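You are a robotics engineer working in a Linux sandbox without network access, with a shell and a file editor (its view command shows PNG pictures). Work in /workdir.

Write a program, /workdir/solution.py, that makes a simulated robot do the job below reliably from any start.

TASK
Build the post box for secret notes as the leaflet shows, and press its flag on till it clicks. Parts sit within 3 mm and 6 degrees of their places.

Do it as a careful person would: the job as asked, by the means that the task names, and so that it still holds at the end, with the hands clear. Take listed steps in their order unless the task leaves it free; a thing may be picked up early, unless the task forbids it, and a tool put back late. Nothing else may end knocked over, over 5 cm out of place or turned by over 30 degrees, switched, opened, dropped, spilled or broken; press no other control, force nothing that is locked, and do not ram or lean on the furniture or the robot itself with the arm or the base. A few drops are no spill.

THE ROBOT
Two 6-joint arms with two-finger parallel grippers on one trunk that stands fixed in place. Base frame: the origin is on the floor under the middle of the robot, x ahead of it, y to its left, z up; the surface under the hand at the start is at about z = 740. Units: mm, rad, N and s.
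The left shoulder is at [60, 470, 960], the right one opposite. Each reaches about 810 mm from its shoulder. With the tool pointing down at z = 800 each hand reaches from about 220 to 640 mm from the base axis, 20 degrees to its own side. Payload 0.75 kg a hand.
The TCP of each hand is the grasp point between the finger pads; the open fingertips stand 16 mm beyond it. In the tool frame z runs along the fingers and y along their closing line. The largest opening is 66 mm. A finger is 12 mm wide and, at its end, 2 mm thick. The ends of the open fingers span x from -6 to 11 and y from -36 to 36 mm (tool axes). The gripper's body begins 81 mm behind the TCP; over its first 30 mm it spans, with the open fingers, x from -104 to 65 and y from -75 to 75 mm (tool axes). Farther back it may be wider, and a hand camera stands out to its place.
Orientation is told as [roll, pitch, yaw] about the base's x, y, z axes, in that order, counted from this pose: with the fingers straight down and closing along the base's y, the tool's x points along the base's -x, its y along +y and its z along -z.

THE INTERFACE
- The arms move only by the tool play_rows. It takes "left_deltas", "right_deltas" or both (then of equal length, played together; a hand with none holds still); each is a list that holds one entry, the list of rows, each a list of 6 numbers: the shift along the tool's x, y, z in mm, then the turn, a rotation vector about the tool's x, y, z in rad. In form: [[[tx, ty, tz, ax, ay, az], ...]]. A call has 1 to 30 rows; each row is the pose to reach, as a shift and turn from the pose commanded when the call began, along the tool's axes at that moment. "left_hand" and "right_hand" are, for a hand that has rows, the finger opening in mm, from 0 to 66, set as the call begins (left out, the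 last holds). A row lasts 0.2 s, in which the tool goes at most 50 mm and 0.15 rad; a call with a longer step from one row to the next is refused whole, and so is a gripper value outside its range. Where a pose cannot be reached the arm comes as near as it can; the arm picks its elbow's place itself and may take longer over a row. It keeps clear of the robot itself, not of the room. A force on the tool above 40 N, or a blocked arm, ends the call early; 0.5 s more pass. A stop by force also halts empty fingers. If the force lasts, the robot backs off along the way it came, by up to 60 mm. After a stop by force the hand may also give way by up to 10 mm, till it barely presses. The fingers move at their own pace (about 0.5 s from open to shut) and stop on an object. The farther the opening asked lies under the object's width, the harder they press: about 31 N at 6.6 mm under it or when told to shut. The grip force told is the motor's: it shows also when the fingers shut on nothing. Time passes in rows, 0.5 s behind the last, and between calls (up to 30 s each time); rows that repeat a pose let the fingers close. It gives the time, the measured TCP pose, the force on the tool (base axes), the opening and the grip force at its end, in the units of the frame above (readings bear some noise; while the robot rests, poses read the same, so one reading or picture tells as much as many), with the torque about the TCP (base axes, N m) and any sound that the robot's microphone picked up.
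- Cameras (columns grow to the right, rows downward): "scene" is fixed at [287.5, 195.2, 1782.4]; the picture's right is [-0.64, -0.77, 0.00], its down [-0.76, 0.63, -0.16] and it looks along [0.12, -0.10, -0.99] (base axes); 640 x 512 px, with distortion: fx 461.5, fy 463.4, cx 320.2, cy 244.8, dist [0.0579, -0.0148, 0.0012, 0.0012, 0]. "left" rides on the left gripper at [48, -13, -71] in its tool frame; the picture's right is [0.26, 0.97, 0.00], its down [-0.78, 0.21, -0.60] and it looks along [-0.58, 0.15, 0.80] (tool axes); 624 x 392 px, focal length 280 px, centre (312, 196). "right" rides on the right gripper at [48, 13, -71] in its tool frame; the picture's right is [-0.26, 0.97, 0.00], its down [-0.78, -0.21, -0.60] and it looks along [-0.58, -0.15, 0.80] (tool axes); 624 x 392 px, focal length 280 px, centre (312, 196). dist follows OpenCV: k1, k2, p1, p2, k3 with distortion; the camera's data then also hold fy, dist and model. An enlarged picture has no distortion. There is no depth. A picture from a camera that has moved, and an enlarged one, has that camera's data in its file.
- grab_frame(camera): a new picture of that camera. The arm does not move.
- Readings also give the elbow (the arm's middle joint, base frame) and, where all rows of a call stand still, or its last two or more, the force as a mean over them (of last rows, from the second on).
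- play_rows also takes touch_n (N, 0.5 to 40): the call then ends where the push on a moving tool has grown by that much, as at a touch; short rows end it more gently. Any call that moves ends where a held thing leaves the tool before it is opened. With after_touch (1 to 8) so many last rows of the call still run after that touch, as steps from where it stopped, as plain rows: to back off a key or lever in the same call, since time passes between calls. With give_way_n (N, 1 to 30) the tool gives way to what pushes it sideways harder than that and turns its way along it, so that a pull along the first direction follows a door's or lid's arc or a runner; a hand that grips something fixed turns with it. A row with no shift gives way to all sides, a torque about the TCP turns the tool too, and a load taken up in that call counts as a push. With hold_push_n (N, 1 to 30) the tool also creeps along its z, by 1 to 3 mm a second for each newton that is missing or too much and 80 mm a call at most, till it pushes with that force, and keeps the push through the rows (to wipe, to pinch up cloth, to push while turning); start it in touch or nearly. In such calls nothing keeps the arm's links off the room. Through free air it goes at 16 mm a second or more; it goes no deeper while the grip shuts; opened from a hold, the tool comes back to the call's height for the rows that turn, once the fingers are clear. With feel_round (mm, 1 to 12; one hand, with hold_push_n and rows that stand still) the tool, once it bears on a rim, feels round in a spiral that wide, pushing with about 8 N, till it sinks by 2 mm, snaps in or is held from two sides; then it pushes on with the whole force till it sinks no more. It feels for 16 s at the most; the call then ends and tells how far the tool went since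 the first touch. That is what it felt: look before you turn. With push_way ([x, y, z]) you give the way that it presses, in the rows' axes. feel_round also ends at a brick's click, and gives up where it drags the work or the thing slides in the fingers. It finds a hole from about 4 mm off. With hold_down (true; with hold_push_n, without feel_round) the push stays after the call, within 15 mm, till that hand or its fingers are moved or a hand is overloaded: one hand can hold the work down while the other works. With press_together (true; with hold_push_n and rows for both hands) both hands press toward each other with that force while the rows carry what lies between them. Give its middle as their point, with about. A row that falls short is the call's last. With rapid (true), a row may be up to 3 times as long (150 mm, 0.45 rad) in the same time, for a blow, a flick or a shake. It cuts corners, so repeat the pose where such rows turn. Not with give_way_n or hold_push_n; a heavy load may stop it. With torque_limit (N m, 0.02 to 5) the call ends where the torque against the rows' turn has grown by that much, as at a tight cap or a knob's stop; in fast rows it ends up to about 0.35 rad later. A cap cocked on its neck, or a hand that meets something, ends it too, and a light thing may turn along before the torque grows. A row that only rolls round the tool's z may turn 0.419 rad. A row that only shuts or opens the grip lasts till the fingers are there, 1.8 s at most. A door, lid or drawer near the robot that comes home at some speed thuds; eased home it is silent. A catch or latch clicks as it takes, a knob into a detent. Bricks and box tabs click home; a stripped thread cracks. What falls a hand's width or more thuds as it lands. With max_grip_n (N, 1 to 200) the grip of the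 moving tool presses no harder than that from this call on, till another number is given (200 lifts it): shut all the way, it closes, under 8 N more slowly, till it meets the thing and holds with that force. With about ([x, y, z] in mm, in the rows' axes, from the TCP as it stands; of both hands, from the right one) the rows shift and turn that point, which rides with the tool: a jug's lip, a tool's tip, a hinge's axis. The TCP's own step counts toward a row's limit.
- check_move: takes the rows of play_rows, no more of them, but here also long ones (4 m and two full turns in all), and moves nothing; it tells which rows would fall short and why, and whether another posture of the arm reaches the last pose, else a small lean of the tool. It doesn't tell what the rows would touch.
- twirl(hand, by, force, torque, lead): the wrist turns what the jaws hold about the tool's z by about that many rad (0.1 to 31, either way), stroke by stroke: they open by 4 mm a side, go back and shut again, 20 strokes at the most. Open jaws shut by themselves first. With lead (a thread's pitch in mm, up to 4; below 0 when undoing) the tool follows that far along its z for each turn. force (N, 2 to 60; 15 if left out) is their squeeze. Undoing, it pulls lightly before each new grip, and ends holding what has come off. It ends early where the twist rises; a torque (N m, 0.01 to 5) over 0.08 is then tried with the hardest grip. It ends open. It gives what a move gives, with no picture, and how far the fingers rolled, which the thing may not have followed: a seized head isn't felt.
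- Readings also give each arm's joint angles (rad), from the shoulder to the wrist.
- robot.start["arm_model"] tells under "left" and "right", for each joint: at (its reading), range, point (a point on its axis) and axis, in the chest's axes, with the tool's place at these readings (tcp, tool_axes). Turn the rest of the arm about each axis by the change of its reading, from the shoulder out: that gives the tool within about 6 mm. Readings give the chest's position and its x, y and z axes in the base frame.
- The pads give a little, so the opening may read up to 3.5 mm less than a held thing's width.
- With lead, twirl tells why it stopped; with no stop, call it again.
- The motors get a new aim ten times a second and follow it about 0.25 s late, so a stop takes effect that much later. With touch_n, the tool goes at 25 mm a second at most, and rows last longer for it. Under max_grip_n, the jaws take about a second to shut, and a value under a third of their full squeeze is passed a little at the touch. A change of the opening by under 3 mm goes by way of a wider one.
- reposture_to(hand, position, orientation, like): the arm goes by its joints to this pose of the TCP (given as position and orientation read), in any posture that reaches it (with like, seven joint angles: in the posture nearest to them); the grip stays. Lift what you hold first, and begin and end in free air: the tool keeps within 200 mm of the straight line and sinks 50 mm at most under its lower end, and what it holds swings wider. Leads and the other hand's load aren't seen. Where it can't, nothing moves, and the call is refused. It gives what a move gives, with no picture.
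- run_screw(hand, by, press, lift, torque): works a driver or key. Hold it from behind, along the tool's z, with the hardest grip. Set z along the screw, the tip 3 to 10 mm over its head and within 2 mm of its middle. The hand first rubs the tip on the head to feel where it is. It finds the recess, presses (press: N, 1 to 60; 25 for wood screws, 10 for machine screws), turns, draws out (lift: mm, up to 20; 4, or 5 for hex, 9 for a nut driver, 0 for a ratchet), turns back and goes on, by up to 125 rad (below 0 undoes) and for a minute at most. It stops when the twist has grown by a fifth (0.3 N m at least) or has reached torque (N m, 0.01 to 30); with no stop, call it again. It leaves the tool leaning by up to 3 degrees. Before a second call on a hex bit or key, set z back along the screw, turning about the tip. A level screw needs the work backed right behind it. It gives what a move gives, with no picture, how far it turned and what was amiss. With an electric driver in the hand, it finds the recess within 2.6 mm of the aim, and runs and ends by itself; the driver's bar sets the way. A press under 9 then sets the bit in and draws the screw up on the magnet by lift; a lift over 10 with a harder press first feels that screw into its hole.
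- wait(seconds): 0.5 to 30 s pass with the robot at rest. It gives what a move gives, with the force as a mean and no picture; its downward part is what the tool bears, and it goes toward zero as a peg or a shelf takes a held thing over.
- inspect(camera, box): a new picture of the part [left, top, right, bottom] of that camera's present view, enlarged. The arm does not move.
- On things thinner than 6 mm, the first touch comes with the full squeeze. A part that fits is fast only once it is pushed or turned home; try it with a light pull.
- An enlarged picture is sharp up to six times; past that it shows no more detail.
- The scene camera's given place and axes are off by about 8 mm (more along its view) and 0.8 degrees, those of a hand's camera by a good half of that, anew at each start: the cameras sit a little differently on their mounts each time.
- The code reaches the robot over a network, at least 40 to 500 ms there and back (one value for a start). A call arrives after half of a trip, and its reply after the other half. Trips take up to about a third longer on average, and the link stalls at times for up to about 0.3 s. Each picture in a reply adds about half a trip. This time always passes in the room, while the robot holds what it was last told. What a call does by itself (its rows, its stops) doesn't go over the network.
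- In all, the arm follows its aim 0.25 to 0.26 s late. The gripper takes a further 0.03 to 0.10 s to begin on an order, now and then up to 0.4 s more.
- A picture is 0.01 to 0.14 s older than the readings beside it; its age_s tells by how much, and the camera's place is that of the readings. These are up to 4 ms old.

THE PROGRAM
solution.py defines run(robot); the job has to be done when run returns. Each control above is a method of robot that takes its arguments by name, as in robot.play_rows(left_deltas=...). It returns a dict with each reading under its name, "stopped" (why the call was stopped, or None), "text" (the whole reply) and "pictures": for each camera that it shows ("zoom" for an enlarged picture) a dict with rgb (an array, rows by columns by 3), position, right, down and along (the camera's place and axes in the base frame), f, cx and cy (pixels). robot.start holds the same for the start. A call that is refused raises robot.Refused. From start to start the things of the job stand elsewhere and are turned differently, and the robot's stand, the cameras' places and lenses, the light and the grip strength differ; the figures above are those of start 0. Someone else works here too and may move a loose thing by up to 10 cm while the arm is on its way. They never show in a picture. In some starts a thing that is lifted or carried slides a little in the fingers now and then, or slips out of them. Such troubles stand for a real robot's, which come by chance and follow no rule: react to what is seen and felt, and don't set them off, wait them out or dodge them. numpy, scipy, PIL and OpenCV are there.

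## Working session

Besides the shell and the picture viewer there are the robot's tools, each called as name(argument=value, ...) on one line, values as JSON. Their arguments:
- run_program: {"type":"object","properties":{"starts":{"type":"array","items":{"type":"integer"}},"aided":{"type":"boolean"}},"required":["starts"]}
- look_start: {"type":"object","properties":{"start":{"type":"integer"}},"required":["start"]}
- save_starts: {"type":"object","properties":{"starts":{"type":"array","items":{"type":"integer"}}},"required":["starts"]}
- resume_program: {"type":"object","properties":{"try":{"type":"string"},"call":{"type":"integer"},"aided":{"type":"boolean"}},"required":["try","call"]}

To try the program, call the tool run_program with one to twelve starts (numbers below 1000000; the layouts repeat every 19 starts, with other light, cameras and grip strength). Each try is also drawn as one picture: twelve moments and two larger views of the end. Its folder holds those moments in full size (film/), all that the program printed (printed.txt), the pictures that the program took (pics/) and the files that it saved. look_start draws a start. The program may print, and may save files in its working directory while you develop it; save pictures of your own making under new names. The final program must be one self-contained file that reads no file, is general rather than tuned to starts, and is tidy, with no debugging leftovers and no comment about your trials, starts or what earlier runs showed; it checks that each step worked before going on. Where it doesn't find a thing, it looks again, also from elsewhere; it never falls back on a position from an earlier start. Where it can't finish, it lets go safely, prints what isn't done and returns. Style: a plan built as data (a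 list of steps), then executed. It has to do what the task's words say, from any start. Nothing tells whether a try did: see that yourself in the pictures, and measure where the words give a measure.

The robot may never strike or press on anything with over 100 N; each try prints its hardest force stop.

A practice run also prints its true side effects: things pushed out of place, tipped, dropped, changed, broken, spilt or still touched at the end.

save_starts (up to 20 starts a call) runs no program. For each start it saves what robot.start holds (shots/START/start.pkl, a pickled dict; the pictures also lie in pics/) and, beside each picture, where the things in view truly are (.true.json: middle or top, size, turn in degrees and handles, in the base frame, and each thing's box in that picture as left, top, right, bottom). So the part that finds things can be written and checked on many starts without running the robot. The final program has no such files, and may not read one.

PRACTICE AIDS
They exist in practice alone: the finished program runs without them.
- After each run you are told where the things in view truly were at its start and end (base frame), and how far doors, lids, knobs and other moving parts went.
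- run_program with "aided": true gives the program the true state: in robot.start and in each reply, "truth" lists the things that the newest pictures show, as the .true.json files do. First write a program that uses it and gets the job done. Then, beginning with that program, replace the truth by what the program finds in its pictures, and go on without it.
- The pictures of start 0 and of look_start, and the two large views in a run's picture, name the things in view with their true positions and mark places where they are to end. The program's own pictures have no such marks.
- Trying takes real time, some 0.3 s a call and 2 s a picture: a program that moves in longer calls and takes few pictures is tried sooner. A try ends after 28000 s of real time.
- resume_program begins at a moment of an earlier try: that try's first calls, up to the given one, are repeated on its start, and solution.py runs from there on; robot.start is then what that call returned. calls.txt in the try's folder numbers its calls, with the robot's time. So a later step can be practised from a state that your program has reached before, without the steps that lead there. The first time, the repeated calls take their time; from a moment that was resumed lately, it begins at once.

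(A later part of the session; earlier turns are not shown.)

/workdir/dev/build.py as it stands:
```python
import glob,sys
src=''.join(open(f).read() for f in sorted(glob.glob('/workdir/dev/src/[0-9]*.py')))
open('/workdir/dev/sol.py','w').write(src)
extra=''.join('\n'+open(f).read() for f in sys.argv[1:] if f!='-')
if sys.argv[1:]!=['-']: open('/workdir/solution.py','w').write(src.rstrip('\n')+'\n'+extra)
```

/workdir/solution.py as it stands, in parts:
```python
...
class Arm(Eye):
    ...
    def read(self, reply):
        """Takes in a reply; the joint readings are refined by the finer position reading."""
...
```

```bash
cd /workdir/dev; cat dbg.py dv.py drop.py drop_posts.py sm.py lg.sh ed.py off.py
```

```text
import json,pickle,os,sys
np.set_printoptions(precision=2,suppress=True,linewidth=220)
def cam_of(p): return Body('camera',pose(p['position'],Rotation.from_matrix(np.array([p['right'],p['down'],p['along']]).T).as_matrix()))
def loadpic(f):
    p=json.load(open(f[:-4]+'.json')); p['rgb']=cv2.imread(f)[:,:,::-1]; return p
def overlay(view,matches,label=''):
    im=np.ascontiguousarray(view.rgb[:,:,::-1].astype(np.uint8))
    for m in matches:
        if m.view is not view: continue
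        c=Contour(view,m.body,[x.body for x in matches])
        for p in c.pixels:
            if view.inside(p): cv2.circle(im,tuple(int(x) for x in np.round(p*8)),6,(255,0,255),-1,cv2.LINE_AA,3)
        if len(m.points):
            for p,o in zip(view.project(apply(m.body.frame,m.points)),m.offsets):
                if abs(o)<.7+.15*m.scale: cv2.circle(im,tuple(int(x) for x in np.round(p*8)),7,(255,255,0),-1,cv2.LINE_AA,3)
    cv2.putText(im,label,(4,im.shape[0]-6),0,.45,(0,255,255),1)
    return im
def hcat(ims):
    h=max(i.shape[0] for i in ims); return np.hstack([np.pad(i,((0,h-i.shape[0]),(0,0),(0,0))) for i in ims])
def vcat(ims):
    w=max(i.shape[1] for i in ims); return np.vstack([np.pad(i,((0,0),(0,w-i.shape[1]),(0,0))) for i in ims])
def tile(ims,n): return vcat([hcat(ims[i:i+n]) for i in range(0,len(ims),n)])
# development harness
import time,types,traceback
def deg(t): return np.r_[t[:3],np.degrees(t[3:])]
class Log:
    def __init__(s,robot):
        s.rb=robot; s.start=robot.start; s.Refused=robot.Refused; s.last=robot.start; s.n=0; s.clock=0
    def __getattr__(s,k):
        def f(**kw):
            r=getattr(s.rb,k)(**kw); s.last=r; s.n+=1; s.clock=r.get('clock',s.clock)
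            if r.get('stopped'): print('   call',s.n,k,'STOPPED',r['stopped'][:200])
            for l in r['text'].split('\n'):
                if 'sound' in l or 'heard' in l or 'short' in l or 'reach' in l or 'thud' in l: print('   call',s.n,k,l[:200])
            return r
        return f
NIM=[0]; RB=[None]
def note(*w):
    rb=RB[0]; head='%4d %5.0f'%(rb.n,rb.clock)
    if isinstance(w[0],Fit):
        fit=w[0]; views=list(dict.fromkeys(m.view for m in fit.matches)); NIM[0]+=1
        cv2.imwrite('v%03d.jpg'%NIM[0],hcat([overlay(v,fit.matches,'%d %s %.2f'%(NIM[0],w[1],fit.support(view=v))) for v in views]),[1,92])
        if w[1]=='gauge': print(head,'v%03d'%NIM[0],'gauge part',[round(fit.support([w[2]],v),2) for v in views],'box',[round(fit.support(w[3],v),2) for v in views],w[4:],'base',w[3][0].position,np.degrees(yaw_of(w[3][0].frame)).round(2))
        else: print(head,'v%03d'%NIM[0],w[1],'%.2f'%fit.support(),*w[2:])
    elif isinstance(w[0],Arm):
        a=w[0]; x=w[2] if len(w)>2 else None
        print(head,a.name[0],w[1],a.tool[:3,3] if x is None else deg(difference(a.tool,x) if x.ndim==2 else x),'F',a.force,'w',a.width,'trim',(a.trim[3:]*1000).round(0),*w[3:])
    elif w[0]=='clutter':
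        view,taken,J=w[1:]; NIM[0]+=1; im=np.ascontiguousarray(view.rgb[:,:,::-1].astype(np.uint8))
        for p in view.project(np.c_[J.clutter,np.full(len(J.clutter),TABLE)]): cv2.circle(im,(int(p[0]),int(p[1])),1,(255,0,255),-1)
        for b in J.things:
            for p in view.project(apply(b.frame,b.shape.sparse)): cv2.circle(im,(int(p[0]),int(p[1])),0,(255,255,0),-1)
        cv2.imwrite('v%03d.jpg'%NIM[0],im); print(head,'v%03d'%NIM[0],'clutter',len(J.clutter))
    else: print(head,*w)
sys.modules.setdefault('solmod',types.ModuleType('solmod'))
for _n,_c in list(globals().items()):
    if isinstance(_c,type) and _c.__module__==__name__: _c.__module__='solmod'; setattr(sys.modules['solmod'],_n,_c)
class Pk(pickle.Pickler):
    def persistent_id(s,o):
        if isinstance(o,Log): return ('robot',)
        if isinstance(o,Shape):
            for k,v in SHAPES.items():
                if v is o: return ('shape',k)
        if isinstance(o,np.ndarray) and o.ndim==3 and o.dtype==np.uint8: return ('rgb',o.shape)
def dumping(name):
    f=getattr(Job,name)
    def g(J,*a,**k):
        os.makedirs('st',exist_ok=True)
        with open('st/%04d_%s.pkl'%(RB[0].n,name),'wb') as o: Pk(o).dump((J,a,k,NIM[0]))
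        return f(J,*a,**k)
    setattr(Job,name,g)
for _n in ('gauge','spot','examine','survey','make_room','study','stand_up'): dumping(_n)
_run=run
def run(robot):
    sys.stdout=open('log.txt','w',buffering=1); RB[0]=Log(robot); t=time.time()
    try: _run(RB[0])
    except Exception: traceback.print_exc(file=sys.stdout)
    print('real time',round(time.time()-t),'cpu',round(time.process_time()))
# development harness: lets go of parts in the air on purpose, to exercise the recovery
DROP_KINDS=('post','flag','roof'); STOP_AFTER=None
_play=Arm.play; _pick=Job.pick; SCHED={}; DROPPED=set(); RNG=[None]
def pick(J,arm,part,grasp):
    if RNG[0] is None: RNG[0]=np.random.default_rng(int(abs(J.arms[0].robot.start['pictures']['scene']['position'][0])*100))
    SCHED.pop(arm,None); _pick(J,arm,part,grasp)
    if part.kind in DROP_KINDS and id(part) not in DROPPED: DROPPED.add(id(part)); SCHED[arm]=RNG[0].uniform(0.02,1.15)
def play(arm,commands,opening=None):
    if arm.load and arm in SCHED:
        n=max(int(SCHED.pop(arm)*len(commands)),1); _play(arm,commands[:n],opening)
        print('DROP',arm.load.kind,arm.load.position,n,len(commands))
        rest=commands[n:]+[commands[-1]]*6
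        _play(arm,rest[:2],int(arm.width+7)); _play(arm,[rest[2]]*5,0); _play(arm,[rest[2]]*5,0)
        raise Trouble('harness: it did not drop')
    _play(arm,commands,opening)
Arm.play=play; Job.pick=pick
del PLAN[6:-1]
import sys,re,glob
for d in sys.argv[1:]:
  for d in sorted(glob.glob('/workdir/runs/'+d+'*')):
    out=[]; 
    try: L=open(d+'/log.txt').read().split('\n')
    except Exception as e: print(d,e); continue
    for l in L:
        l=re.sub(' +',' ',l).replace('[ ','[')
        m=re.match(r' ?\d+ \d+ build (\w)\w+ (\w+)( wall)? ([\d.]+)',l)
        if m: out.append('\n  %s:%s(%s)'%(m[1],m[2],m[4]))
        elif ' tried ' in l: out.append('t')
        elif ' pressed ' in l: out.append('p')
        elif ' slid ' in l: out.append('SLID')
        elif ' put ' in l and out[-1:]!=['PUT']: out.append('PUT')
        elif 'gauge' in l:
            m=re.search(r'part \[(.*?)\] box \[(.*?)\] \((.*?)\)',l)
            if m and m[3] not in('0, 5.0','0, 12'): out.append('g(%s|%s|%s)'%(m[1],m[2],m[3]))
        elif re.match('[a-zA-Z]',l) or 'NOT SEATED' in l or 'STOPPED' in l or 'heard' in l or 'Trouble' in l or 'Error' in l or 'trouble' in l or 'Refused' in l: out.append('<'+l.strip()[:110]+'>')
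    print(d.split('/')[-1],' '.join(out).replace('\n ',' |'))
#!/bin/bash
# usage: lg.sh run [grep -v pattern]
cut -c1-190 /workdir/runs/$1/log.txt | sed 's/  */ /g; s/\[ /[/g; s/ trim \[.*\]//' | grep -vE "${2:-^$}"
def sub(f,*pairs):
    import glob
    f=glob.glob('/workdir/dev/src/'+f+'*')[0]; s=open(f).read()
    for a,b in zip(pairs[::2],pairs[1::2]):
        assert s.count(a)==1,(f,a,s.count(a)); s=s.replace(a,b)
    open(f,'w').write(s)
def cut(f,start,end,new):
    import glob
    f=glob.glob('/workdir/dev/src/'+f+'*')[0]; s=open(f).read()
    assert s.count(start)==1,(start,s.count(start)); a=s.index(start); b=s.index(end,a+len(start)) if end else len(s)
    open(f,'w').write(s[:a]+new+s[b:])
# offline replay: load(run, 'NNNN_gauge') -> J, args, kwargs
import sys,os,glob,pickle
sys.path.insert(0,'/workdir/dev')
src=open('/workdir/dev/sol.py').read()+open('/workdir/dev/dbg.py').read()+open('/workdir/dev/dv.py').read().replace("for _n in ('gauge'","for _n in () and ('gauge'")
exec(compile(src,'sol','exec'))
class Fake:
    def __init__(s,d,n):
        s.d,s.n,s.clock=d,n,0; s.Refused=KeyError
        calls=[int(l.split()[0]) for l in open(d+'/calls.txt') if l.split()[-1:]==['inspect']]
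        pics=sorted(glob.glob(d+'/pics/*_zoom.png'),key=lambda f:int(os.path.basename(f).split('_')[0]))
        assert len(calls)==len(pics),(len(calls),len(pics))
        s.todo=[(c,p) for c,p in zip(calls,pics) if c>n]
    def inspect(s,camera,box):
        s.n,p=s.todo.pop(0)
        return {'pictures':{'zoom':loadpic(p)}}
def load(run,name):
    d=glob.glob('/workdir/runs/'+run)[0]; f=glob.glob(d+'/st/'+name+'*')[0]; rb=RB[0]=Fake(d,int(os.path.basename(f)[:4]))
    class U(pickle.Unpickler):
        def persistent_load(s,p): return rb if p[0]=='robot' else SHAPES[p[1]] if p[0]=='shape' else np.zeros(p[1],np.uint8)
    J,a,k,NIM[0]=U(open(f,'rb')).load(); os.makedirs('/tmp/off',exist_ok=True); os.chdir('/tmp/off')
    return J,a,k
```

```bash
cd /workdir; python dev/build.py dev/dbg.py dev/dv.py; python -c "
import ast;ast.parse(open('solution.py').read())"; wc -l solution.py; tail -5 solution.py; ls runs | tail -3
```

```text
2143 solution.py
def run(robot):
    sys.stdout=open('log.txt','w',buffering=1); RB[0]=Log(robot); t=time.time()
    try: _run(RB[0])
    except Exception: traceback.print_exc(file=sys.stdout)
    print('real time',round(time.time()-t),'cpu',round(time.process_time()))
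038_start147
038_start148
038_start149
```

run_program(starts=[150,151,152,153,154,155,156,157,158,159])

```text
start 150: the program ran to its end; ended at 2155 s after 811 calls; force stops 0; side effects: wj bundle was pushed out of place; picture: runs/039_start150/film.png
truly, at the start (base frame, mm): post box base middle [533.0, -7.0, 750.0], turned 18.0 degrees; grooved post middle [294.0, 157.0, 785.0], turned -54.0 degrees; grooved post middle [351.0, 156.0, 785.0], turned 2.0 degrees; grooved post middle [487.0, 110.0, 785.0], turned -99.0 degrees; grooved post middle [442.0, 254.0, 785.0], turned -148.0 degrees; slotted wall middle [378.0, -155.0, 783.0], turned -90.0 degrees; plywood wall middle [454.0, -155.0, 783.0], turned -90.0 degrees; plywood wall middle [416.0, -155.0, 783.0], turned -90.0 degrees; plywood wall middle [492.0, -155.0, 783.0], turned -90.0 degrees; post box roof middle [553.0, 218.0, 765.0], turned -160.0 degrees; flag middle [410.0, -54.0, 769.0], turned -73.0 degrees; stick-on wax seal middle [462.0, 455.0, 787.0], turned -90.0 degrees
truly, at the end (base frame, mm): post box base middle [332.0, 3.0, 750.0], turned 7.0 degrees; grooved post middle [369.0, 50.0, 791.0], turned -173.0 degrees; grooved post middle [379.0, -34.0, 791.0], turned 97.0 degrees; grooved post middle [284.0, 39.0, 791.0], turned -83.0 degrees; grooved post middle [296.0, -44.0, 791.0], turned 8.0 degrees; slotted wall middle [374.0, 8.0, 797.0], turned 97.0 degrees; plywood wall middle [290.0, -3.0, 797.0], turned 98.0 degrees; plywood wall middle [327.0, 45.0, 797.0], turned 7.0 degrees; plywood wall middle [337.0, -39.0, 797.0], turned 7.0 degrees; post box roof middle [333.0, 4.0, 855.0], turned 97.0 degrees; flag middle [325.0, 3.0, 902.0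], turned 97.0 degrees; stick-on wax seal middle [462.0, 455.0, 787.0], turned -90.0 degrees; creased sheet right corner middle [392.0, 563.0, 751.0], turned to -16.0 degrees (shut -180.0, open 0.0); pink mailer left front ear middle [330.0, -572.0, 741.0], turned to -0.0 degrees (shut 90.0, open 0.0); pink mailer left inner wall middle [413.0, -504.0, 741.0], turned to 0.0 degrees (shut 90.0, open 0.0); pink mailer left wall top middle [413.0, -535.0, 741.0], turned to 0.0 degrees (shut 90.0, open 0.0)
truly, parts that move: creased sheet right corner turns from -180 (shut) to 0 (open) degrees: -16 at the start, -16 to -16 on the way, -16 at the end; creased sheet front flap turns from 180 (shut) to 0 (open) degrees: 17.9 at the start, 17.9 to 17.9 on the way, 17.9 at the end; pink mailer left front ear turns from 90 (shut) to 0 (open) degrees: -0 at the start, -0 to -0 on the way, -0 at the end; pink mailer left inner wall turns from 90 (shut) to 0 (open) degrees: 0 at the start, 0 to 0 on the way, 0 at the end; pink mailer left wall top turns from 90 (shut) to 0 (open) degrees: 0 at the start, 0 to 0 on the way, 0 at the end; pink mailer left outer wall turns from 90 (shut) to 0 (open) degrees: -0 at the start, -0 to -0 on the way, -0 at the end

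start 151: the program ran to its end; ended at 1196 s after 470 calls; force stops 0; side effects: none; picture: runs/039_start151/film.png
truly, at the start (base frame, mm): post box base middle [346.0, 95.0, 750.0], turned 22.0 degrees; grooved post middle [330.0, 208.0, 785.0], turned -107.0 degrees; grooved post middle [348.0, 338.0, 785.0], turned 23.0 degrees; grooved post middle [500.0, 205.0, 785.0], turned -74.0 degrees; grooved post middle [393.0, 336.0, 785.0], turned 163.0 degrees; slotted wall middle [328.0, -105.0, 783.0], turned -90.0 degrees; plywood wall middle [404.0, -105.0, 783.0], turned -90.0 degrees; plywood wall middle [366.0, -105.0, 783.0], turned -90.0 degrees; plywood wall middle [442.0, -105.0, 783.0], turned -90.0 degrees; post box roof middle [500.0, 326.0, 765.0], turned 115.0 degrees; flag middle [487.0, 128.0, 769.0], turned -91.0 degrees; stick-on wax seal middle [412.0, 505.0, 787.0], turned -90.0 degrees; seal holder middle [443.0, 505.0, 762.0], turned -90.0 degrees; note bundle middle [395.0, -345.0, 748.0], turned -6.0 degrees; creased sheet right corner middle [342.0, 613.0, 751.0], turned to -16.0 degrees (shut -180.0, open 0.0)
truly, at the end (base frame, mm): post box base middle [313.0, 25.0, 750.0], turned 1.0 degrees; grooved post middle [270.0, 66.0, 791.0], turned -89.0 degrees; grooved post middle [354.0, 67.0, 791.0], turned -179.0 degrees; grooved post middle [272.0, -18.0, 791.0], turned 1.0 degrees; grooved post middle [356.0, -17.0, 791.0], turned 91.0 degrees; plywood wall middle [315.0, -17.0, 797.0], turned 1.0 degrees; plywood wall middle [355.0, 25.0, 797.0], turned -89.0 degrees; post box roof middle [314.0, 24.0, 855.0], turned 0.0 degrees; flag middle [314.0, 16.0, 902.0], turned -179.0 degrees; stick-on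 wax seal middle [412.0, 505.0, 787.0], turned -90.0 degrees; pink mailer left front ear middle [280.0, -522.0, 741.0], turned to -0.0 degrees (shut 90.0, open 0.0); pink mailer left inner wall middle [363.0, -454.0, 741.0], turned to 0.0 degrees (shut 90.0, open 0.0); pink mailer left wall top middle [363.0, -485.0, 741.0], turned to 0.0 degrees (shut 90.0, open 0.0); pink mailer left outer wall middle [363.0, -515.0, 741.0], turned to -0.0 degrees (shut 90.0, open 0.0); seal holder middle [443.0, 505.0, 762.0], turned -90.0 degrees; creased sheet right corner middle [342.0, 613.0, 751.0], turned to -16.0 degrees (shut -180.0, open 0.0)
truly, parts that move: creased sheet right corner turns from -180 (shut) to 0 (open) degrees: -16 at the start, -16 to -16 on the way, -16 at the end; creased sheet front flap turns from 180 (shut) to 0 (open) degrees: 17.9 at the start, 17.9 to 17.9 on the way, 17.9 at the end; pink mailer left front ear turns from 90 (shut) to 0 (open) degrees: -0 at the start, -0 to -0 on the way, -0 at the end; pink mailer left wall top turns from 90 (shut) to 0 (open) degrees: 0 at the start, 0 to 0 on the way, 0 at the end; pink mailer left inner wall turns from 90 (shut) to 0 (open) degrees: 0 at the start, 0 to 0 on the way, 0 at the end; pink mailer left outer wall turns from 90 (shut) to 0 (open) degrees: -0 at the start, -0 to -0 on the way, -0 at the end; pink mailer left back ear turns from 90 (shut) to 0 (open) degrees: 0 at the start, 0 to 0 on the way, 0 at the end

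start 152: the program ran to its end; ended at 1629 s after 597 calls; force stops 0; side effects: none; picture: runs/039_start152/film.png
truly, at the start (base frame, mm): post box base middle [596.0, -65.0, 750.0], turned 128.0 degrees; grooved post middle [476.0, 108.0, 785.0], turned -99.0 degrees; grooved post middle [284.0, 183.0, 785.0], turned 5.0 degrees; grooved post middle [425.0, 137.0, 785.0], turned -102.0 degrees; grooved post middle [415.0, 177.0, 785.0], turned -176.0 degrees; slotted wall middle [378.0, -105.0, 783.0], turned -90.0 degrees; plywood wall middle [454.0, -105.0, 783.0], turned -90.0 degrees; plywood wall middle [416.0, -105.0, 783.0], turned -90.0 degrees; plywood wall middle [492.0, -105.0, 783.0], turned -90.0 degrees; post box roof middle [572.0, 269.0, 765.0], turned 126.0 degrees; flag middle [313.0, -1.0, 769.0], turned -39.0 degrees; note bundle middle [445.0, -345.0, 748.0], turned -6.0 degrees; stick-on wax seal middle [462.0, 505.0, 787.0], turned -90.0 degrees
truly, at the end (base frame, mm): post box base middle [337.0, 20.0, 750.0], turned 100.0 degrees; grooved post middle [371.0, 69.0, 791.0], turned -170.0 degrees; grooved post middle [288.0, 55.0, 791.0], turned -80.0 degrees; grooved post middle [386.0, -14.0, 791.0], turned 100.0 degrees; grooved post middle [303.0, -28.0, 791.0], turned 10.0 degrees; slotted wall middle [330.0, 62.0, 797.0], turned -170.0 degrees; plywood wall middle [344.0, -21.0, 797.0], turned 9.0 degrees; plywood wall middle [379.0, 27.0, 797.0], turned 100.0 degrees; plywood wall middle [295.0, 13.0, 797.0], turned -80.0 degrees; post box roof middle [338.0, 20.0, 855.0], turned 10.0 degrees; flag middle [340.0, 12.0, 902.0], turned -170.0 degrees; pink mailer left front ear middle [330.0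, -522.0, 741.0], turned to -0.0 degrees (shut 90.0, open 0.0); stick-on wax seal middle [462.0, 505.0, 787.0], turned -90.0 degrees; pink mailer left inner wall middle [413.0, -454.0, 741.0], turned to 0.0 degrees (shut 90.0, open 0.0); pink mailer left wall top middle [413.0, -485.0, 741.0], turned to 0.0 degrees (shut 90.0, open 0.0); pink mailer left outer wall middle [413.0, -516.0, 741.0], turned to -0.0 degrees (shut 90.0, open 0.0)
truly, parts that move: creased sheet right corner turns from -180 (shut) to 0 (open) degrees: -16 at the start, -16 to -16 on the way, -16 at the end; creased sheet front flap turns from 180 (shut) to 0 (open) degrees: 17.9 at the start, 17.9 to 17.9 on the way, 17.9 at the end; pink mailer left front ear turns from 90 (shut) to 0 (open) degrees: -0 at the start, -0 to -0 on the way, -0 at the end; pink mailer left wall top turns from 90 (shut) to 0 (open) degrees: 0 at the start, 0 to 0 on the way, 0 at the end; pink mailer left inner wall turns from 90 (shut) to 0 (open) degrees: 0 at the start, 0 to 0 on the way, 0 at the end; pink mailer left outer wall turns from 90 (shut) to 0 (open) degrees: -0 at the start, -0 to -0 on the way, -0 at the end; pink mailer front wall turns from 90 (shut) to 0 (open) degrees: 0 at the start, 0 to 0 on the way, 0 at the end

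start 153: the program ran to its end; ended at 1751 s after 627 calls; force stops 0; side effects: none; picture: runs/039_start153/film.png
truly, at the start (base frame, mm): post box base middle [418.0, -68.0, 750.0], turned 118.0 degrees; grooved post middle [306.0, 12.0, 785.0], turned -89.0 degrees; grooved post middle [332.0, 52.0, 785.0], turned -2.0 degrees; grooved post middle [412.0, 147.0, 785.0], turned -79.0 degrees; grooved post middle [479.0, 69.0, 785.0], turned -178.0 degrees; slotted wall middle [378.0, -205.0, 783.0], turned -90.0 degrees; plywood wall middle [454.0, -205.0, 783.0], turned -90.0 degrees; plywood wall middle [416.0, -205.0, 783.0], turned -90.0 degrees; plywood wall middle [492.0, -205.0, 783.0], turned -90.0 degrees; post box roof middle [546.0, 221.0, 765.0], turned -68.0 degrees; flag middle [619.0, 79.0, 769.0], turned -65.0 degrees; stick-on wax seal middle [462.0, 405.0, 787.0], turned -90.0 degrees; seal holder middle [493.0, 405.0, 762.0], turned -90.0 degrees; note bundle middle [445.0, -445.0, 748.0], turned -6.0 degrees
truly, at the end (base frame, mm): post box base middle [333.0, -6.0, 750.0], turned 95.0 degrees; grooved post middle [379.0, -44.0, 791.0], turned 95.0 degrees; grooved post middle [371.0, 40.0, 791.0], turned -175.0 degrees; grooved post middle [295.0, -52.0, 791.0], turned 5.0 degrees; grooved post middle [287.0, 32.0, 791.0], turned -85.0 degrees; plywood wall middle [337.0, -47.0, 797.0], turned 5.0 degrees; post box roof middle [334.0, -5.0, 855.0], turned -175.0 degrees; flag middle [326.0, -4.0, 902.0], turned 82.0 degrees; creased sheet right corner middle [392.0, 513.0, 751.0], turned to -16.0 degrees (shut -180.0, open 0.0); stick-on wax seal middle [462.0, 405.0, 787.0], turned -90.0 degrees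; note bundle middle [445.0, -445.0, 748.0], turned -6.0 degrees; pink mailer left inner wall middle [413.0, -554.0, 741.0], turned to 0.0 degrees (shut 90.0, open 0.0); pink mailer left front ear middle [330.0, -622.0, 741.0], turned to -0.0 degrees (shut 90.0, open 0.0); pink mailer left wall top middle [413.0, -585.0, 741.0], turned to 0.0 degrees (shut 90.0, open 0.0); seal holder middle [493.0, 405.0, 762.0], turned -90.0 degrees; pink mailer left outer wall middle [413.0, -615.0, 741.0], turned to -0.0 degrees (shut 90.0, open 0.0)
truly, parts that move: creased sheet right corner turns from -180 (shut) to 0 (open) degrees: -16 at the start, -16 to -16 on the way, -16 at the end; creased sheet front flap turns from 180 (shut) to 0 (open) degrees: 17.9 at the start, 17.9 to 17.9 on the way, 17.9 at the end; pink mailer left inner wall turns from 90 (shut) to 0 (open) degrees: 0 at the start, 0 to 0 on the way, 0 at the end; pink mailer left front ear turns from 90 (shut) to 0 (open) degrees: -0 at the start, -0 to -0 on the way, -0 at the end; pink mailer left wall top turns from 90 (shut) to 0 (open) degrees: 0 at the start, 0 to 0 on the way, 0 at the end; pink mailer left outer wall turns from 90 (shut) to 0 (open) degrees: -0 at the start, -0 to -0 on the way, -0 at the end

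start 154: the program ran to its end; ended at 1385 s after 555 calls; force stops 0; side effects: none; picture: runs/039_start154/film.png
truly, at the start (base frame, mm): post box base middle [462.0, -3.0, 750.0], turned 171.0 degrees; grooved post middle [332.0, 73.0, 785.0], turned -98.0 degrees; grooved post middle [291.0, 174.0, 785.0], turned 35.0 degrees; grooved post middle [355.0, 0.0, 785.0], turned -115.0 degrees; grooved post middle [393.0, 194.0, 785.0], turned 143.0 degrees; slotted wall middle [328.0, -205.0, 783.0], turned -90.0 degrees; plywood wall middle [404.0, -205.0, 783.0], turned -90.0 degrees; plywood wall middle [366.0, -205.0, 783.0], turned -90.0 degrees; plywood wall middle [442.0, -205.0, 783.0], turned -90.0 degrees; post box roof middle [555.0, 223.0, 765.0], turned 89.0 degrees; flag middle [580.0, 35.0, 769.0], turned -36.0 degrees; note bundle middle [395.0, -445.0, 748.0], turned -6.0 degrees; stick-on wax seal middle [412.0, 405.0, 787.0], turned -90.0 degrees; pink mailer left inner wall middle [363.0, -554.0, 741.0], turned to 0.0 degrees (shut 90.0, open 0.0)
truly, at the end (base frame, mm): post box base middle [313.0, 10.0, 750.0], turned -156.0 degrees; grooved post middle [368.0, -11.0, 791.0], turned 114.0 degrees; grooved post middle [292.0, -45.0, 791.0], turned 24.0 degrees; grooved post middle [334.0, 66.0, 791.0], turned -156.0 degrees; grooved post middle [257.0, 31.0, 791.0], turned -66.0 degrees; slotted wall middle [351.0, 27.0, 797.0], turned 114.0 degrees; plywood wall middle [274.0, -7.0, 797.0], turned 114.0 degrees; plywood wall middle [295.0, 48.0, 797.0], turned 24.0 degrees; plywood wall middle [329.0, -28.0, 797.0], turned 24.0 degrees; post box roof middle [313.0, 10.0, 855.0], turned -66.0 degrees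; flag middle [306.0, 6.0, 902.0], turned 114.0 degrees; stick-on wax seal middle [412.0, 405.0, 787.0], turned -90.0 degrees; creased sheet right corner middle [342.0, 513.0, 751.0], turned to -16.0 degrees (shut -180.0, open 0.0); note bundle middle [395.0, -445.0, 748.0], turned -6.0 degrees; pink mailer left inner wall middle [363.0, -554.0, 741.0], turned to 0.0 degrees (shut 90.0, open 0.0); pink mailer left wall top middle [363.0, -585.0, 741.0], turned to 0.0 degrees (shut 90.0, open 0.0)
truly, parts that move: pink mailer left inner wall turns from 90 (shut) to 0 (open) degrees: 0 at the start, 0 to 0 on the way, 0 at the end; creased sheet right corner turns from -180 (shut) to 0 (open) degrees: -16 at the start, -16 to -16 on the way, -16 at the end; creased sheet front flap turns from 180 (shut) to 0 (open) degrees: 17.9 at the start, 17.9 to 17.9 on the way, 17.9 at the end; pink mailer left wall top turns from 90 (shut) to 0 (open) degrees: 0 at the start, 0 to 0 on the way, 0 at the end; pink mailer left front ear turns from 90 (shut) to 0 (open) degrees: -0 at the start, -0 to -0 on the way, -0 at the end; pink mailer left outer wall turns from 90 (shut) to 0 (open) degrees: -0 at the start, -0 to -0 on the way, -0 at the end

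start 155: the program ran to its end; ended at 1337 s after 528 calls; force stops 0; side effects: none; picture: runs/039_start155/film.png
truly, at the start (base frame, mm): post box base middle [444.0, -84.0, 750.0], turned -20.0 degrees; grooved post middle [338.0, 24.0, 785.0], turned -96.0 degrees; grooved post middle [420.0, 184.0, 785.0], turned 19.0 degrees; grooved post middle [464.0, 52.0, 785.0], turned -99.0 degrees; grooved post middle [412.0, 39.0, 785.0], turned 159.0 degrees; slotted wall middle [378.0, -255.0, 783.0], turned -90.0 degrees; plywood wall middle [454.0, -255.0, 783.0], turned -90.0 degrees; plywood wall middle [416.0, -255.0, 783.0], turned -90.0 degrees; plywood wall middle [492.0, -255.0, 783.0], turned -90.0 degrees; post box roof middle [569.0, 157.0, 765.0], turned -75.0 degrees; flag middle [286.0, -116.0, 769.0], turned 28.0 degrees; stick-on wax seal middle [462.0, 355.0, 787.0], turned -90.0 degrees; seal holder middle [493.0, 355.0, 762.0], turned -90.0 degrees; note bundle middle [445.0, -495.0, 748.0], turned -6.0 degrees; creased sheet right corner middle [392.0, 463.0, 751.0], turned to -16.0 degrees (shut -180.0, open 0.0)
truly, at the end (base frame, mm): post box base middle [331.0, 2.0, 750.0], turned 15.0 degrees; grooved post middle [361.0, 54.0, 791.0], turned -165.0 degrees; grooved post middle [383.0, -28.0, 791.0], turned 105.0 degrees; grooved post middle [280.0, 33.0, 791.0], turned -75.0 degrees; grooved post middle [301.0, -49.0, 791.0], turned 15.0 degrees; slotted wall middle [372.0, 13.0, 797.0], turned 105.0 degrees; plywood wall middle [321.0, 43.0, 797.0], turned 15.0 degrees; post box roof middle [332.0, 2.0, 855.0], turned -165.0 degrees; flag middle [324.0, 0.0, 902.0], turned 102.0 degrees; creased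 sheet right corner middle [392.0, 463.0, 751.0], turned to -16.0 degrees (shut -180.0, open 0.0); stick-on wax seal middle [462.0, 355.0, 787.0], turned -90.0 degrees; creased sheet front flap middle [409.0, 580.0, 750.0], turned to 17.9 degrees (shut 180.0, open 0.0); note bundle middle [445.0, -495.0, 748.0], turned -6.0 degrees; pink mailer left inner wall middle [413.0, -604.0, 741.0], turned to 0.0 degrees (shut 90.0, open 0.0); seal holder middle [493.0, 355.0, 762.0], turned -90.0 degrees; pink mailer left front ear middle [330.0, -672.0, 741.0], turned to -0.0 degrees (shut 90.0, open 0.0)
truly, parts that move: creased sheet right corner turns from -180 (shut) to 0 (open) degrees: -16 at the start, -16 to -16 on the way, -16 at the end; creased sheet front flap turns from 180 (shut) to 0 (open) degrees: 17.9 at the start, 17.9 to 17.9 on the way, 17.9 at the end; pink mailer left inner wall turns from 90 (shut) to 0 (open) degrees: 0 at the start, 0 to 0 on the way, 0 at the end; pink mailer left wall top turns from 90 (shut) to 0 (open) degrees: 0 at the start, 0 to 0 on the way, 0 at the end; pink mailer left front ear turns from 90 (shut) to 0 (open) degrees: -0 at the start, -0 to -0 on the way, -0 at the end; pink mailer left outer wall turns from 90 (shut) to 0 (open) degrees: -0 at the start, -0 to -0 on the way, -0 at the end

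start 156: the program ran to its end; ended at 1133 s after 474 calls; force stops 0; side effects: none; picture: runs/039_start156/film.png
truly, at the start (base frame, mm): post box base middle [392.0, 116.0, 750.0], turned 83.0 degrees; grooved post middle [421.0, 282.0, 785.0], turned -116.0 degrees; grooved post middle [327.0, 254.0, 785.0], turned 25.0 degrees; grooved post middle [498.0, 220.0, 785.0], turned -109.0 degrees; grooved post middle [400.0, 217.0, 785.0], turned -153.0 degrees; slotted wall middle [328.0, -105.0, 783.0], turned -90.0 degrees; plywood wall middle [404.0, -105.0, 783.0], turned -90.0 degrees; plywood wall middle [366.0, -105.0, 783.0], turned -90.0 degrees; plywood wall middle [442.0, -105.0, 783.0], turned -90.0 degrees; post box roof middle [518.0, 350.0, 765.0], turned -99.0 degrees; flag middle [528.0, 18.0, 769.0], turned -62.0 degrees; stick-on wax seal middle [412.0, 505.0, 787.0], turned -90.0 degrees; seal holder middle [443.0, 505.0, 762.0], turned -90.0 degrees; leaflet middle [748.0, 151.0, 873.0], turned -93.0 degrees; creased sheet right corner middle [342.0, 613.0, 751.0], turned to -16.0 degrees (shut -180.0, open 0.0); note bundle middle [395.0, -345.0, 748.0], turned -6.0 degrees
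truly, at the end (base frame, mm): post box base middle [303.0, 28.0, 750.0], turned 95.0 degrees; grooved post middle [341.0, 73.0, 791.0], turned -175.0 degrees; grooved post middle [265.0, -18.0, 791.0], turned 6.0 degrees; grooved post middle [349.0, -10.0, 791.0], turned 96.0 degrees; plywood wall middle [307.0, -14.0, 797.0], turned 5.0 degrees; plywood wall middle [345.0, 31.0, 797.0], turned 95.0 degrees; post box roof middle [302.0, 28.0, 855.0], turned -175.0 degrees; flag middle [303.0, 19.0, 902.0], turned -173.0 degrees; stick-on wax seal middle [412.0, 505.0, 787.0], turned -90.0 degrees; pink mailer left front ear middle [280.0, -522.0, 741.0], turned to -0.0 degrees (shut 90.0, open 0.0); pink mailer left inner wall middle [363.0, -454.0, 741.0], turned to 0.0 degrees (shut 90.0, open 0.0); pink mailer left wall top middle [363.0, -485.0, 741.0], turned to 0.0 degrees (shut 90.0, open 0.0); pink mailer left outer wall middle [363.0, -515.0, 741.0], turned to -0.0 degrees (shut 90.0, open 0.0); seal holder middle [443.0, 505.0, 762.0], turned -90.0 degrees; note bundle middle [395.0, -345.0, 748.0], turned -6.0 degrees; creased sheet right corner middle [342.0, 613.0, 751.0], turned to -16.0 degrees (shut -180.0, open 0.0)
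truly, parts that move: creased sheet right corner turns from -180 (shut) to 0 (open) degrees: -16 at the start, -16 to -16 on the way, -16 at the end; creased sheet front flap turns from 180 (shut) to 0 (open) degrees: 17.9 at the start, 17.9 to 17.9 on the way, 17.9 at the end; pink mailer left front ear turns from 90 (shut) to 0 (open) degrees: -0 at the start, -0 to -0 on the way, -0 at the end; pink mailer left wall top turns from 90 (shut) to 0 (open) degrees: 0 at the start, 0 to 0 on the way, 0 at the end; pink mailer left inner wall turns from 90 (shut) to 0 (open) degrees: 0 at the start, 0 to 0 on the way, 0 at the end; pink mailer left outer wall turns from 90 (shut) to 0 (open) degrees: -0 at the start, -0 to -0 on the way, -0 at the end; pink mailer left back ear turns from 90 (shut) to 0 (open) degrees: 0 at the start, 0 to 0 on the way, 0 at the end

start 157: the program ran to its end; ended at 1507 s after 610 calls; force stops 0; side effects: none; picture: runs/039_start157/film.png
truly, at the start (base frame, mm): post box base middle [477.0, 56.0, 750.0], turned 69.0 degrees; grooved post middle [410.0, 170.0, 785.0], turned -71.0 degrees; grooved post middle [481.0, 233.0, 785.0], turned -34.0 degrees; grooved post middle [530.0, 167.0, 785.0], turned -98.0 degrees; grooved post middle [523.0, 236.0, 785.0], turned -174.0 degrees; slotted wall middle [478.0, -155.0, 783.0], turned -90.0 degrees; plywood wall middle [554.0, -155.0, 783.0], turned -90.0 degrees; plywood wall middle [516.0, -155.0, 783.0], turned -90.0 degrees; plywood wall middle [592.0, -155.0, 783.0], turned -90.0 degrees; post box roof middle [671.0, 216.0, 765.0], turned 133.0 degrees; flag middle [414.0, -132.0, 769.0], turned -32.0 degrees; pink mailer front wall middle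 [429.0, -680.0, 741.0], turned to 0.0 degrees (shut 90.0, open 0.0); pink mailer right front ear middle [430.0, -788.0, 741.0], turned to -0.0 degrees (shut 90.0, open 0.0); pink mailer left front ear middle [430.0, -572.0, 741.0], turned to -0.0 degrees (shut 90.0, open 0.0); pink mailer middle [513.0, -680.0, 741.0], turned -90.0 degrees; pink mailer right outer wall middle [513.0, -794.0, 741.0], turned to -0.0 degrees (shut 90.0, open 0.0)
truly, at the end (base frame, mm): post box base middle [418.0, -30.0, 750.0], turned 91.0 degrees; grooved post middle [376.0, 12.0, 791.0], turned 1.0 degrees; grooved post middle [462.0, -71.0, 791.0], turned 91.0 degrees; grooved post middle [377.0, -73.0, 791.0], turned 1.0 degrees; grooved post middle [460.0, 14.0, 791.0], turned -179.0 degrees; slotted wall middle [417.0, 13.0, 797.0], turned -179.0 degrees; plywood wall middle [419.0, -72.0, 797.0], turned -179.0 degrees; plywood wall middle [376.0, -31.0, 797.0], turned -89.0 degrees; post box roof middle [420.0, -31.0, 855.0], turned 91.0 degrees; flag middle [420.0, -39.0, 902.0], turned -179.0 degrees; pink mailer left front ear middle [430.0, -572.0, 741.0], turned to -0.0 degrees (shut 90.0, open 0.0); creased sheet right corner middle [492.0, 563.0, 751.0], turned to -16.0 degrees (shut -180.0, open 0.0); pink mailer left inner wall middle [513.0, -504.0, 741.0], turned to 0.0 degrees (shut 90.0, open 0.0); stick-on wax seal middle [562.0, 455.0, 787.0], turned -90.0 degrees; pink mailer left wall top middle [513.0, -535.0, 741.0], turned to 0.0 degrees (shut 90.0, open 0.0); pink mailer left outer wall middle [513.0, -565.0, 741.0], turned to -0.0 degrees (shut 90.0, open 0.0)
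truly, parts that move: pink mailer front wall turns from 90 (shut) to 0 (open) degrees: 0 at the start, 0 to 0 on the way, 0 at the end; pink mailer right front ear turns from 90 (shut) to 0 (open) degrees: -0 at the start, -0 to -0 on the way, -0 at the end; pink mailer left front ear turns from 90 (shut) to 0 (open) degrees: -0 at the start, -0 to -0 on the way, -0 at the end; pink mailer right outer wall turns from 90 (shut) to 0 (open) degrees: -0 at the start, -0 to -0 on the way, -0 at the end; creased sheet right corner turns from -180 (shut) to 0 (open) degrees: -16 at the start, -16 to -16 on the way, -16 at the end; pink mailer left inner wall turns from 90 (shut) to 0 (open) degrees: 0 at the start, 0 to 0 on the way, 0 at the end; pink mailer left wall top turns from 90 (shut) to 0 (open) degrees: 0 at the start, 0 to 0 on the way, 0 at the end; pink mailer left outer wall turns from 90 (shut) to 0 (open) degrees: -0 at the start, -0 to -0 on the way, -0 at the end

start 158: the program ran to its end; ended at 1372 s after 496 calls; force stops 0; side effects: none; picture: runs/039_start158/film.png
truly, at the start (base frame, mm): post box base middle [423.0, 9.0, 750.0], turned 179.0 degrees; grooved post middle [280.0, 26.0, 785.0], turned -100.0 degrees; grooved post middle [384.0, 227.0, 785.0], turned -19.0 degrees; grooved post middle [504.0, 114.0, 785.0], turned -60.0 degrees; grooved post middle [349.0, 117.0, 785.0], turned 174.0 degrees; slotted wall middle [328.0, -205.0, 783.0], turned -90.0 degrees; plywood wall middle [404.0, -205.0, 783.0], turned -90.0 degrees; plywood wall middle [366.0, -205.0, 783.0], turned -90.0 degrees; plywood wall middle [442.0, -205.0, 783.0], turned -90.0 degrees; post box roof middle [488.0, 228.0, 765.0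], turned 158.0 degrees; flag middle [297.0, -68.0, 769.0], turned 143.0 degrees; note bundle middle [395.0, -445.0, 748.0], turned -6.0 degrees; stick-on wax seal middle [412.0, 405.0, 787.0], turned -90.0 degrees; seal holder middle [443.0, 405.0, 762.0], turned -90.0 degrees; pink mailer left inner wall middle [363.0, -554.0, 741.0], turned to 0.0 degrees (shut 90.0, open 0.0)
truly, at the end (base frame, mm): post box base middle [311.0, 17.0, 750.0], turned -171.0 degrees; grooved post middle [346.0, 65.0, 791.0], turned -171.0 degrees; grooved post middle [360.0, -18.0, 791.0], turned 99.0 degrees; grooved post middle [263.0, 52.0, 791.0], turned -81.0 degrees; grooved post middle [276.0, -31.0, 791.0], turned 9.0 degrees; plywood wall middle [270.0, 10.0, 797.0], turned 99.0 degrees; plywood wall middle [304.0, 59.0, 797.0], turned 9.0 degrees; plywood wall middle [318.0, -25.0, 797.0], turned 9.0 degrees; post box roof middle [311.0, 16.0, 855.0], turned 99.0 degrees; flag middle [303.0, 15.0, 902.0], turned 99.0 degrees; stick-on wax seal middle [412.0, 405.0, 787.0], turned -90.0 degrees; creased sheet right corner middle [342.0, 513.0, 751.0], turned to -16.0 degrees (shut -180.0, open 0.0); note bundle middle [395.0, -445.0, 748.0], turned -6.0 degrees; pink mailer left inner wall middle [363.0, -554.0, 741.0], turned to 0.0 degrees (shut 90.0, open 0.0); seal holder middle [443.0, 405.0, 762.0], turned -90.0 degrees; pink mailer left wall top middle [363.0, -585.0, 741.0], turned to 0.0 degrees (shut 90.0, open 0.0)
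truly, parts that move: pink mailer left inner wall turns from 90 (shut) to 0 (open) degrees: 0 at the start, 0 to 0 on the way, 0 at the end; creased sheet right corner turns from -180 (shut) to 0 (open) degrees: -16 at the start, -16 to -16 on the way, -16 at the end; creased sheet front flap turns from 180 (shut) to 0 (open) degrees: 17.9 at the start, 17.9 to 17.9 on the way, 17.9 at the end; pink mailer left wall top turns from 90 (shut) to 0 (open) degrees: 0 at the start, 0 to 0 on the way, 0 at the end; pink mailer left front ear turns from 90 (shut) to 0 (open) degrees: -0 at the start, -0 to -0 on the way, -0 at the end; pink mailer left outer wall turns from 90 (shut) to 0 (open) degrees: -0 at the start, -0 to -0 on the way, -0 at the end

start 159: the program ran to its end; ended at 1607 s after 582 calls; force stops 0; side effects: none; picture: runs/039_start159/film.png
truly, at the start (base frame, mm): post box base middle [480.0, 84.0, 750.0], turned 31.0 degrees; grooved post middle [302.0, 251.0, 785.0], turned -86.0 degrees; grooved post middle [400.0, 379.0, 785.0], turned -12.0 degrees; grooved post middle [361.0, 248.0, 785.0], turned -114.0 degrees; grooved post middle [423.0, 326.0, 785.0], turned -147.0 degrees; slotted wall middle [378.0, -55.0, 783.0], turned -90.0 degrees; plywood wall middle [454.0, -55.0, 783.0], turned -90.0 degrees; plywood wall middle [416.0, -55.0, 783.0], turned -90.0 degrees; plywood wall middle [492.0, -55.0, 783.0], turned -90.0 degrees; post box roof middle [550.0, 320.0, 765.0], turned -138.0 degrees; flag middle [548.0, -160.0, 769.0], turned 168.0 degrees; pink mailer right front ear middle [330.0, -688.0, 741.0], turned to -0.0 degrees (shut 90.0, open 0.0); pink mailer right outer wall middle [413.0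, -694.0, 741.0], turned to -0.0 degrees (shut 90.0, open 0.0); pink mailer right wall top middle [413.0, -725.0, 741.0], turned to 0.0 degrees (shut 90.0, open 0.0); pink mailer front wall middle [329.0, -580.0, 741.0], turned to 0.0 degrees (shut 90.0, open 0.0); pink mailer middle [413.0, -580.0, 741.0], turned -90.0 degrees
truly, at the end (base frame, mm): post box base middle [335.0, 74.0, 750.0], turned 0.0 degrees; grooved post middle [293.0, 116.0, 791.0], turned -90.0 degrees; grooved post middle [377.0, 115.0, 791.0], turned 180.0 degrees; grooved post middle [376.0, 31.0, 791.0], turned 89.0 degrees; grooved post middle [292.0, 31.0, 791.0], turned 0.0 degrees; plywood wall middle [334.0, 31.0, 797.0], turned 180.0 degrees; plywood wall middle [293.0, 73.0, 797.0], turned -91.0 degrees; plywood wall middle [377.0, 73.0, 797.0], turned -91.0 degrees; post box roof middle [335.0, 74.0, 855.0], turned 90.0 degrees; flag middle [334.0, 66.0, 902.0], turned 172.0 degrees; pink mailer left front ear middle [330.0, -472.0, 741.0], turned to -0.0 degrees (shut 90.0, open 0.0); stick-on wax seal middle [462.0, 555.0, 787.0], turned -90.0 degrees; pink mailer left outer wall middle [413.0, -466.0, 741.0], turned to -0.0 degrees (shut 90.0, open 0.0); pink mailer front wall middle [329.0, -580.0, 741.0], turned to 0.0 degrees (shut 90.0, open 0.0); pink mailer left wall top middle [413.0, -435.0, 741.0], turned to 0.0 degrees (shut 90.0, open 0.0); pink mailer left inner wall middle [413.0, -404.0, 741.0], turned to 0.0 degrees (shut 90.0, open 0.0)
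truly, parts that move: pink mailer right front ear turns from 90 (shut) to 0 (open) degrees: -0 at the start, -0 to -0 on the way, -0 at the end; pink mailer right outer wall turns from 90 (shut) to 0 (open) degrees: -0 at the start, -0 to -0 on the way, -0 at the end; pink mailer right wall top turns from 90 (shut) to 0 (open) degrees: 0 at the start, 0 to 0 on the way, 0 at the end; pink mailer front wall turns from 90 (shut) to 0 (open) degrees: 0 at the start, 0 to 0 on the way, 0 at the end; pink mailer left outer wall turns from 90 (shut) to 0 (open) degrees: -0 at the start, -0 to -0 on the way, -0 at the end; pink mailer left wall top turns from 90 (shut) to 0 (open) degrees: 0 at the start, 0 to 0 on the way, 0 at the end; pink mailer left inner wall turns from 90 (shut) to 0 (open) degrees: 0 at the start, 0 to 0 on the way, 0 at the end; creased sheet right corner turns from -180 (shut) to 0 (open) degrees: -16 at the start, -16 to -16 on the way, -16 at the end
```

```bash
cd /workdir; python dev/sm.py 039_
```

```text
039_start150 PUT SLID  | l:post(0.46) t  | l:post(0.15) g(0.24, 0.42|0.71, 0.85|0, 30) <stand the second post in the base: can't make out the post at the box>  | l:post(0.47) t  | l:post(0.19) <stand the third post in the base: the post slipped out of the fingers> PUT <stand the third post in the base: the post slipped out of the fingers> <call 368 play_rows STOPPED stopped in row 1 (right hand): the held thing left the tool; the commanded pose is > <stand the third post in the base: the post slipped out of the fingers> PUT  | l:post(0.02) t t  | r:post(0.02) t  | r:yellow(0.02) t  | r:blue(0.68) t  | r:blue(0.02) t  | r:red(0.37) t  | l:roof(0.02) t  | r:flag(0.1) t <call 805 play_rows heard: snap> <The post box is built.> <real time 2100 cpu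 390>
039_start151  | l:post(0.02) t  | l:post(0.02) t  | l:post(0.02) t  | l:post(0.02) t PUT SLID  | r:yellow(0.03) t  | l:blue(0.28) t  | r:blue(0.05) t  | l:red(0.34) t  | l:roof(0.02) t  | l:flag(0.02) t <call 464 play_rows heard: snap> <The post box is built.> <real time 1291 cpu 195>
039_start152 PUT SLID  | r:post(1.83) t t t SLID SLID SLID  | l:post(0.29) t p  | l:post(0.04) t  | l:post(0.02) t t  | r:yellow(0.04) t  | r:blue(0.59) t  | r:blue(0.04) t  | r:red(0.99) t  | l:roof(0.02) <put the roof on: the roof is not where it was>  | l:roof(0.02) t  | l:flag(0.02) g(0.21, 0.58|0.75, 0.84|0, 30) g(0.56, 0.77|0.87, 0.87|0, 14) t <call 590 play_rows heard: snap> <The post box is built.> <real time 1670 cpu 256>
039_start153  | r:post(0.74) t  | l:post(0.38) t SLID  | l:post(0.09) t t  | l:post(0.02) t  | r:yellow(0.02) t  | r:blue(0.67) t  | r:blue(0.02) t  | r:red(0.31) t  | l:roof(0.02) t PUT  | l:flag(0.3) g(0.46, 0.57|0.8, 0.84|0, 30) t g(0.44, 0.33|0.78, 0.85|0, 30) p g(0.5, 0.23|0.73, 0.82|0, 30) <press the flag on till it clicks: can't make out the flag at the box>  | l:flag(1.22) g(0.47, 0.28|0.78, 0.86|0, 30) <press the flag on till it clicks: can't make out the flag at the box> <call 513 play_rows STOPPED stopped in row 14 (left hand): the held thing left the tool; the commanded pose is > <call 513 play_rows heard: thud> <press the flag on till it clicks: the flag slipped out of the fingers> PUT  | l:flag(0.25) g(0.32, 0.3|0.71, 0.86|0, 30) g(0.47, 0.46|0.82, 0.85|0, 30) g(0.52, 0.41|0.84, 0.85|0, 30) t g(0.64, 0.53|0.82, 0.83|0, 14) t t <call 621 play_rows heard: snap> <The post box is built.> <real time 1792 cpu 282>
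039_start154 SLID  | r:post(0.51) t  | r:post(0.46) t t SLID  | l:post(0.11) t  | l:post(0.02) t  | r:yellow(0.02) t  | r:blue(0.34) g(0.4, 0.68|0.86, 0.93|0, 30) g(0.43, 0.48|0.88, 0.92|0, 30) t  | r:blue(0.02) t  | r:red(0.56) t  | l:roof(0.02) <put the roof on: the fingers missed the roof>  | l:roof(0.02) t PUT  | l:flag(0.03) t <call 549 play_rows heard: snap> <The post box is built.> <real time 1461 cpu 228>
039_start155 PUT SLID  | r:post(0.07) t  | r:post(0.48) t p  | l:post(0.03) t SLID  | l:post(0.33) g(0.82, 0.74|0.92, 0.82|0, 30) t  | r:yellow(0.02) t  | r:blue(0.62) t  | r:blue(0.02) t  | r:red(0.69) t  | l:roof(0.03) t  | r:flag(0.14) g(0.35, 0.68|0.8, 0.79|0, 30) g(0.47, 0.74|0.69, 0.82|0, 14) t g(0.18, 0.69|0.78, 0.79|0, 30) g(0.39, 0.69|0.71, 0.79|0, 14) t <call 520 play_rows heard: snap> t <The post box is built.> <real time 1470 cpu 245>
039_start156 SLID  | l:post(0.13) t  | l:post(0.02) t  | l:post(0.02) t  | l:post(0.02) t t  | r:yellow(0.02) t  | r:blue(0.38) t  | r:blue(0.02) t  | l:red(0.28) t  | l:roof(0.02) t  | l:flag(0.81) t <call 467 play_rows heard: snap> <The post box is built.> <real time 1249 cpu 195>
039_start157 PUT  | l:post(0.7) <stand the first post in the base: the post slipped out of the fingers>  | l:post(0.94) t  | l:post(1.32) t  | l:post(0.22) t SLID <stand the fourth post in the base: no way to bring the post to its seat> PUT  | l:post(0.11) t t  | r:yellow(0.1) <slide the yellow wall in at the back: the fingers met something at the yellow wall>  | r:yellow(0.09) t  | r:blue(0.88) t  | r:blue(0.28) t  | r:red(1.25) t  | l:roof(0.84) t  | r:flag(0.36) g(0.65, 0.5|0.87, 0.84|0, 30) t p t <call 603 play_rows heard: snap> <The post box is built.> <real time 1628 cpu 266>
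039_start158 PUT SLID  | r:post(0.02) t  | r:post(0.81) t SLID  | l:post(0.19) t  | l:post(0.02) t  | r:yellow(0.02) t  | r:blue(0.86) t  | r:blue(0.02) t  | r:red(0.42) t  | l:roof(0.02) t  | r:flag(0.12) t <call 490 play_rows heard: snap> <The post box is built.> <real time 1380 cpu 211>
039_start159 SLID  | l:post(0.13) t p p p p t t t t  | l:post(0.02) t t  | l:post(0.02) g(0.25, 0.27|0.75, 0.89|0, 30) <stand the third post in the base: can't make out the post at the box>  | l:post(0.02) t  | l:post(0.02) t  | r:yellow(0.51) t  | l:blue(0.28) t SLID  | r:blue(1.56) t  | l:red(0.02) t  | l:roof(0.02) t  | r:flag(0.81) g(0.48, 0.56|0.74, 0.84|0, 30) t <call 575 play_rows heard: snap> <The post box is built.> <real time 1644 cpu 238>
```

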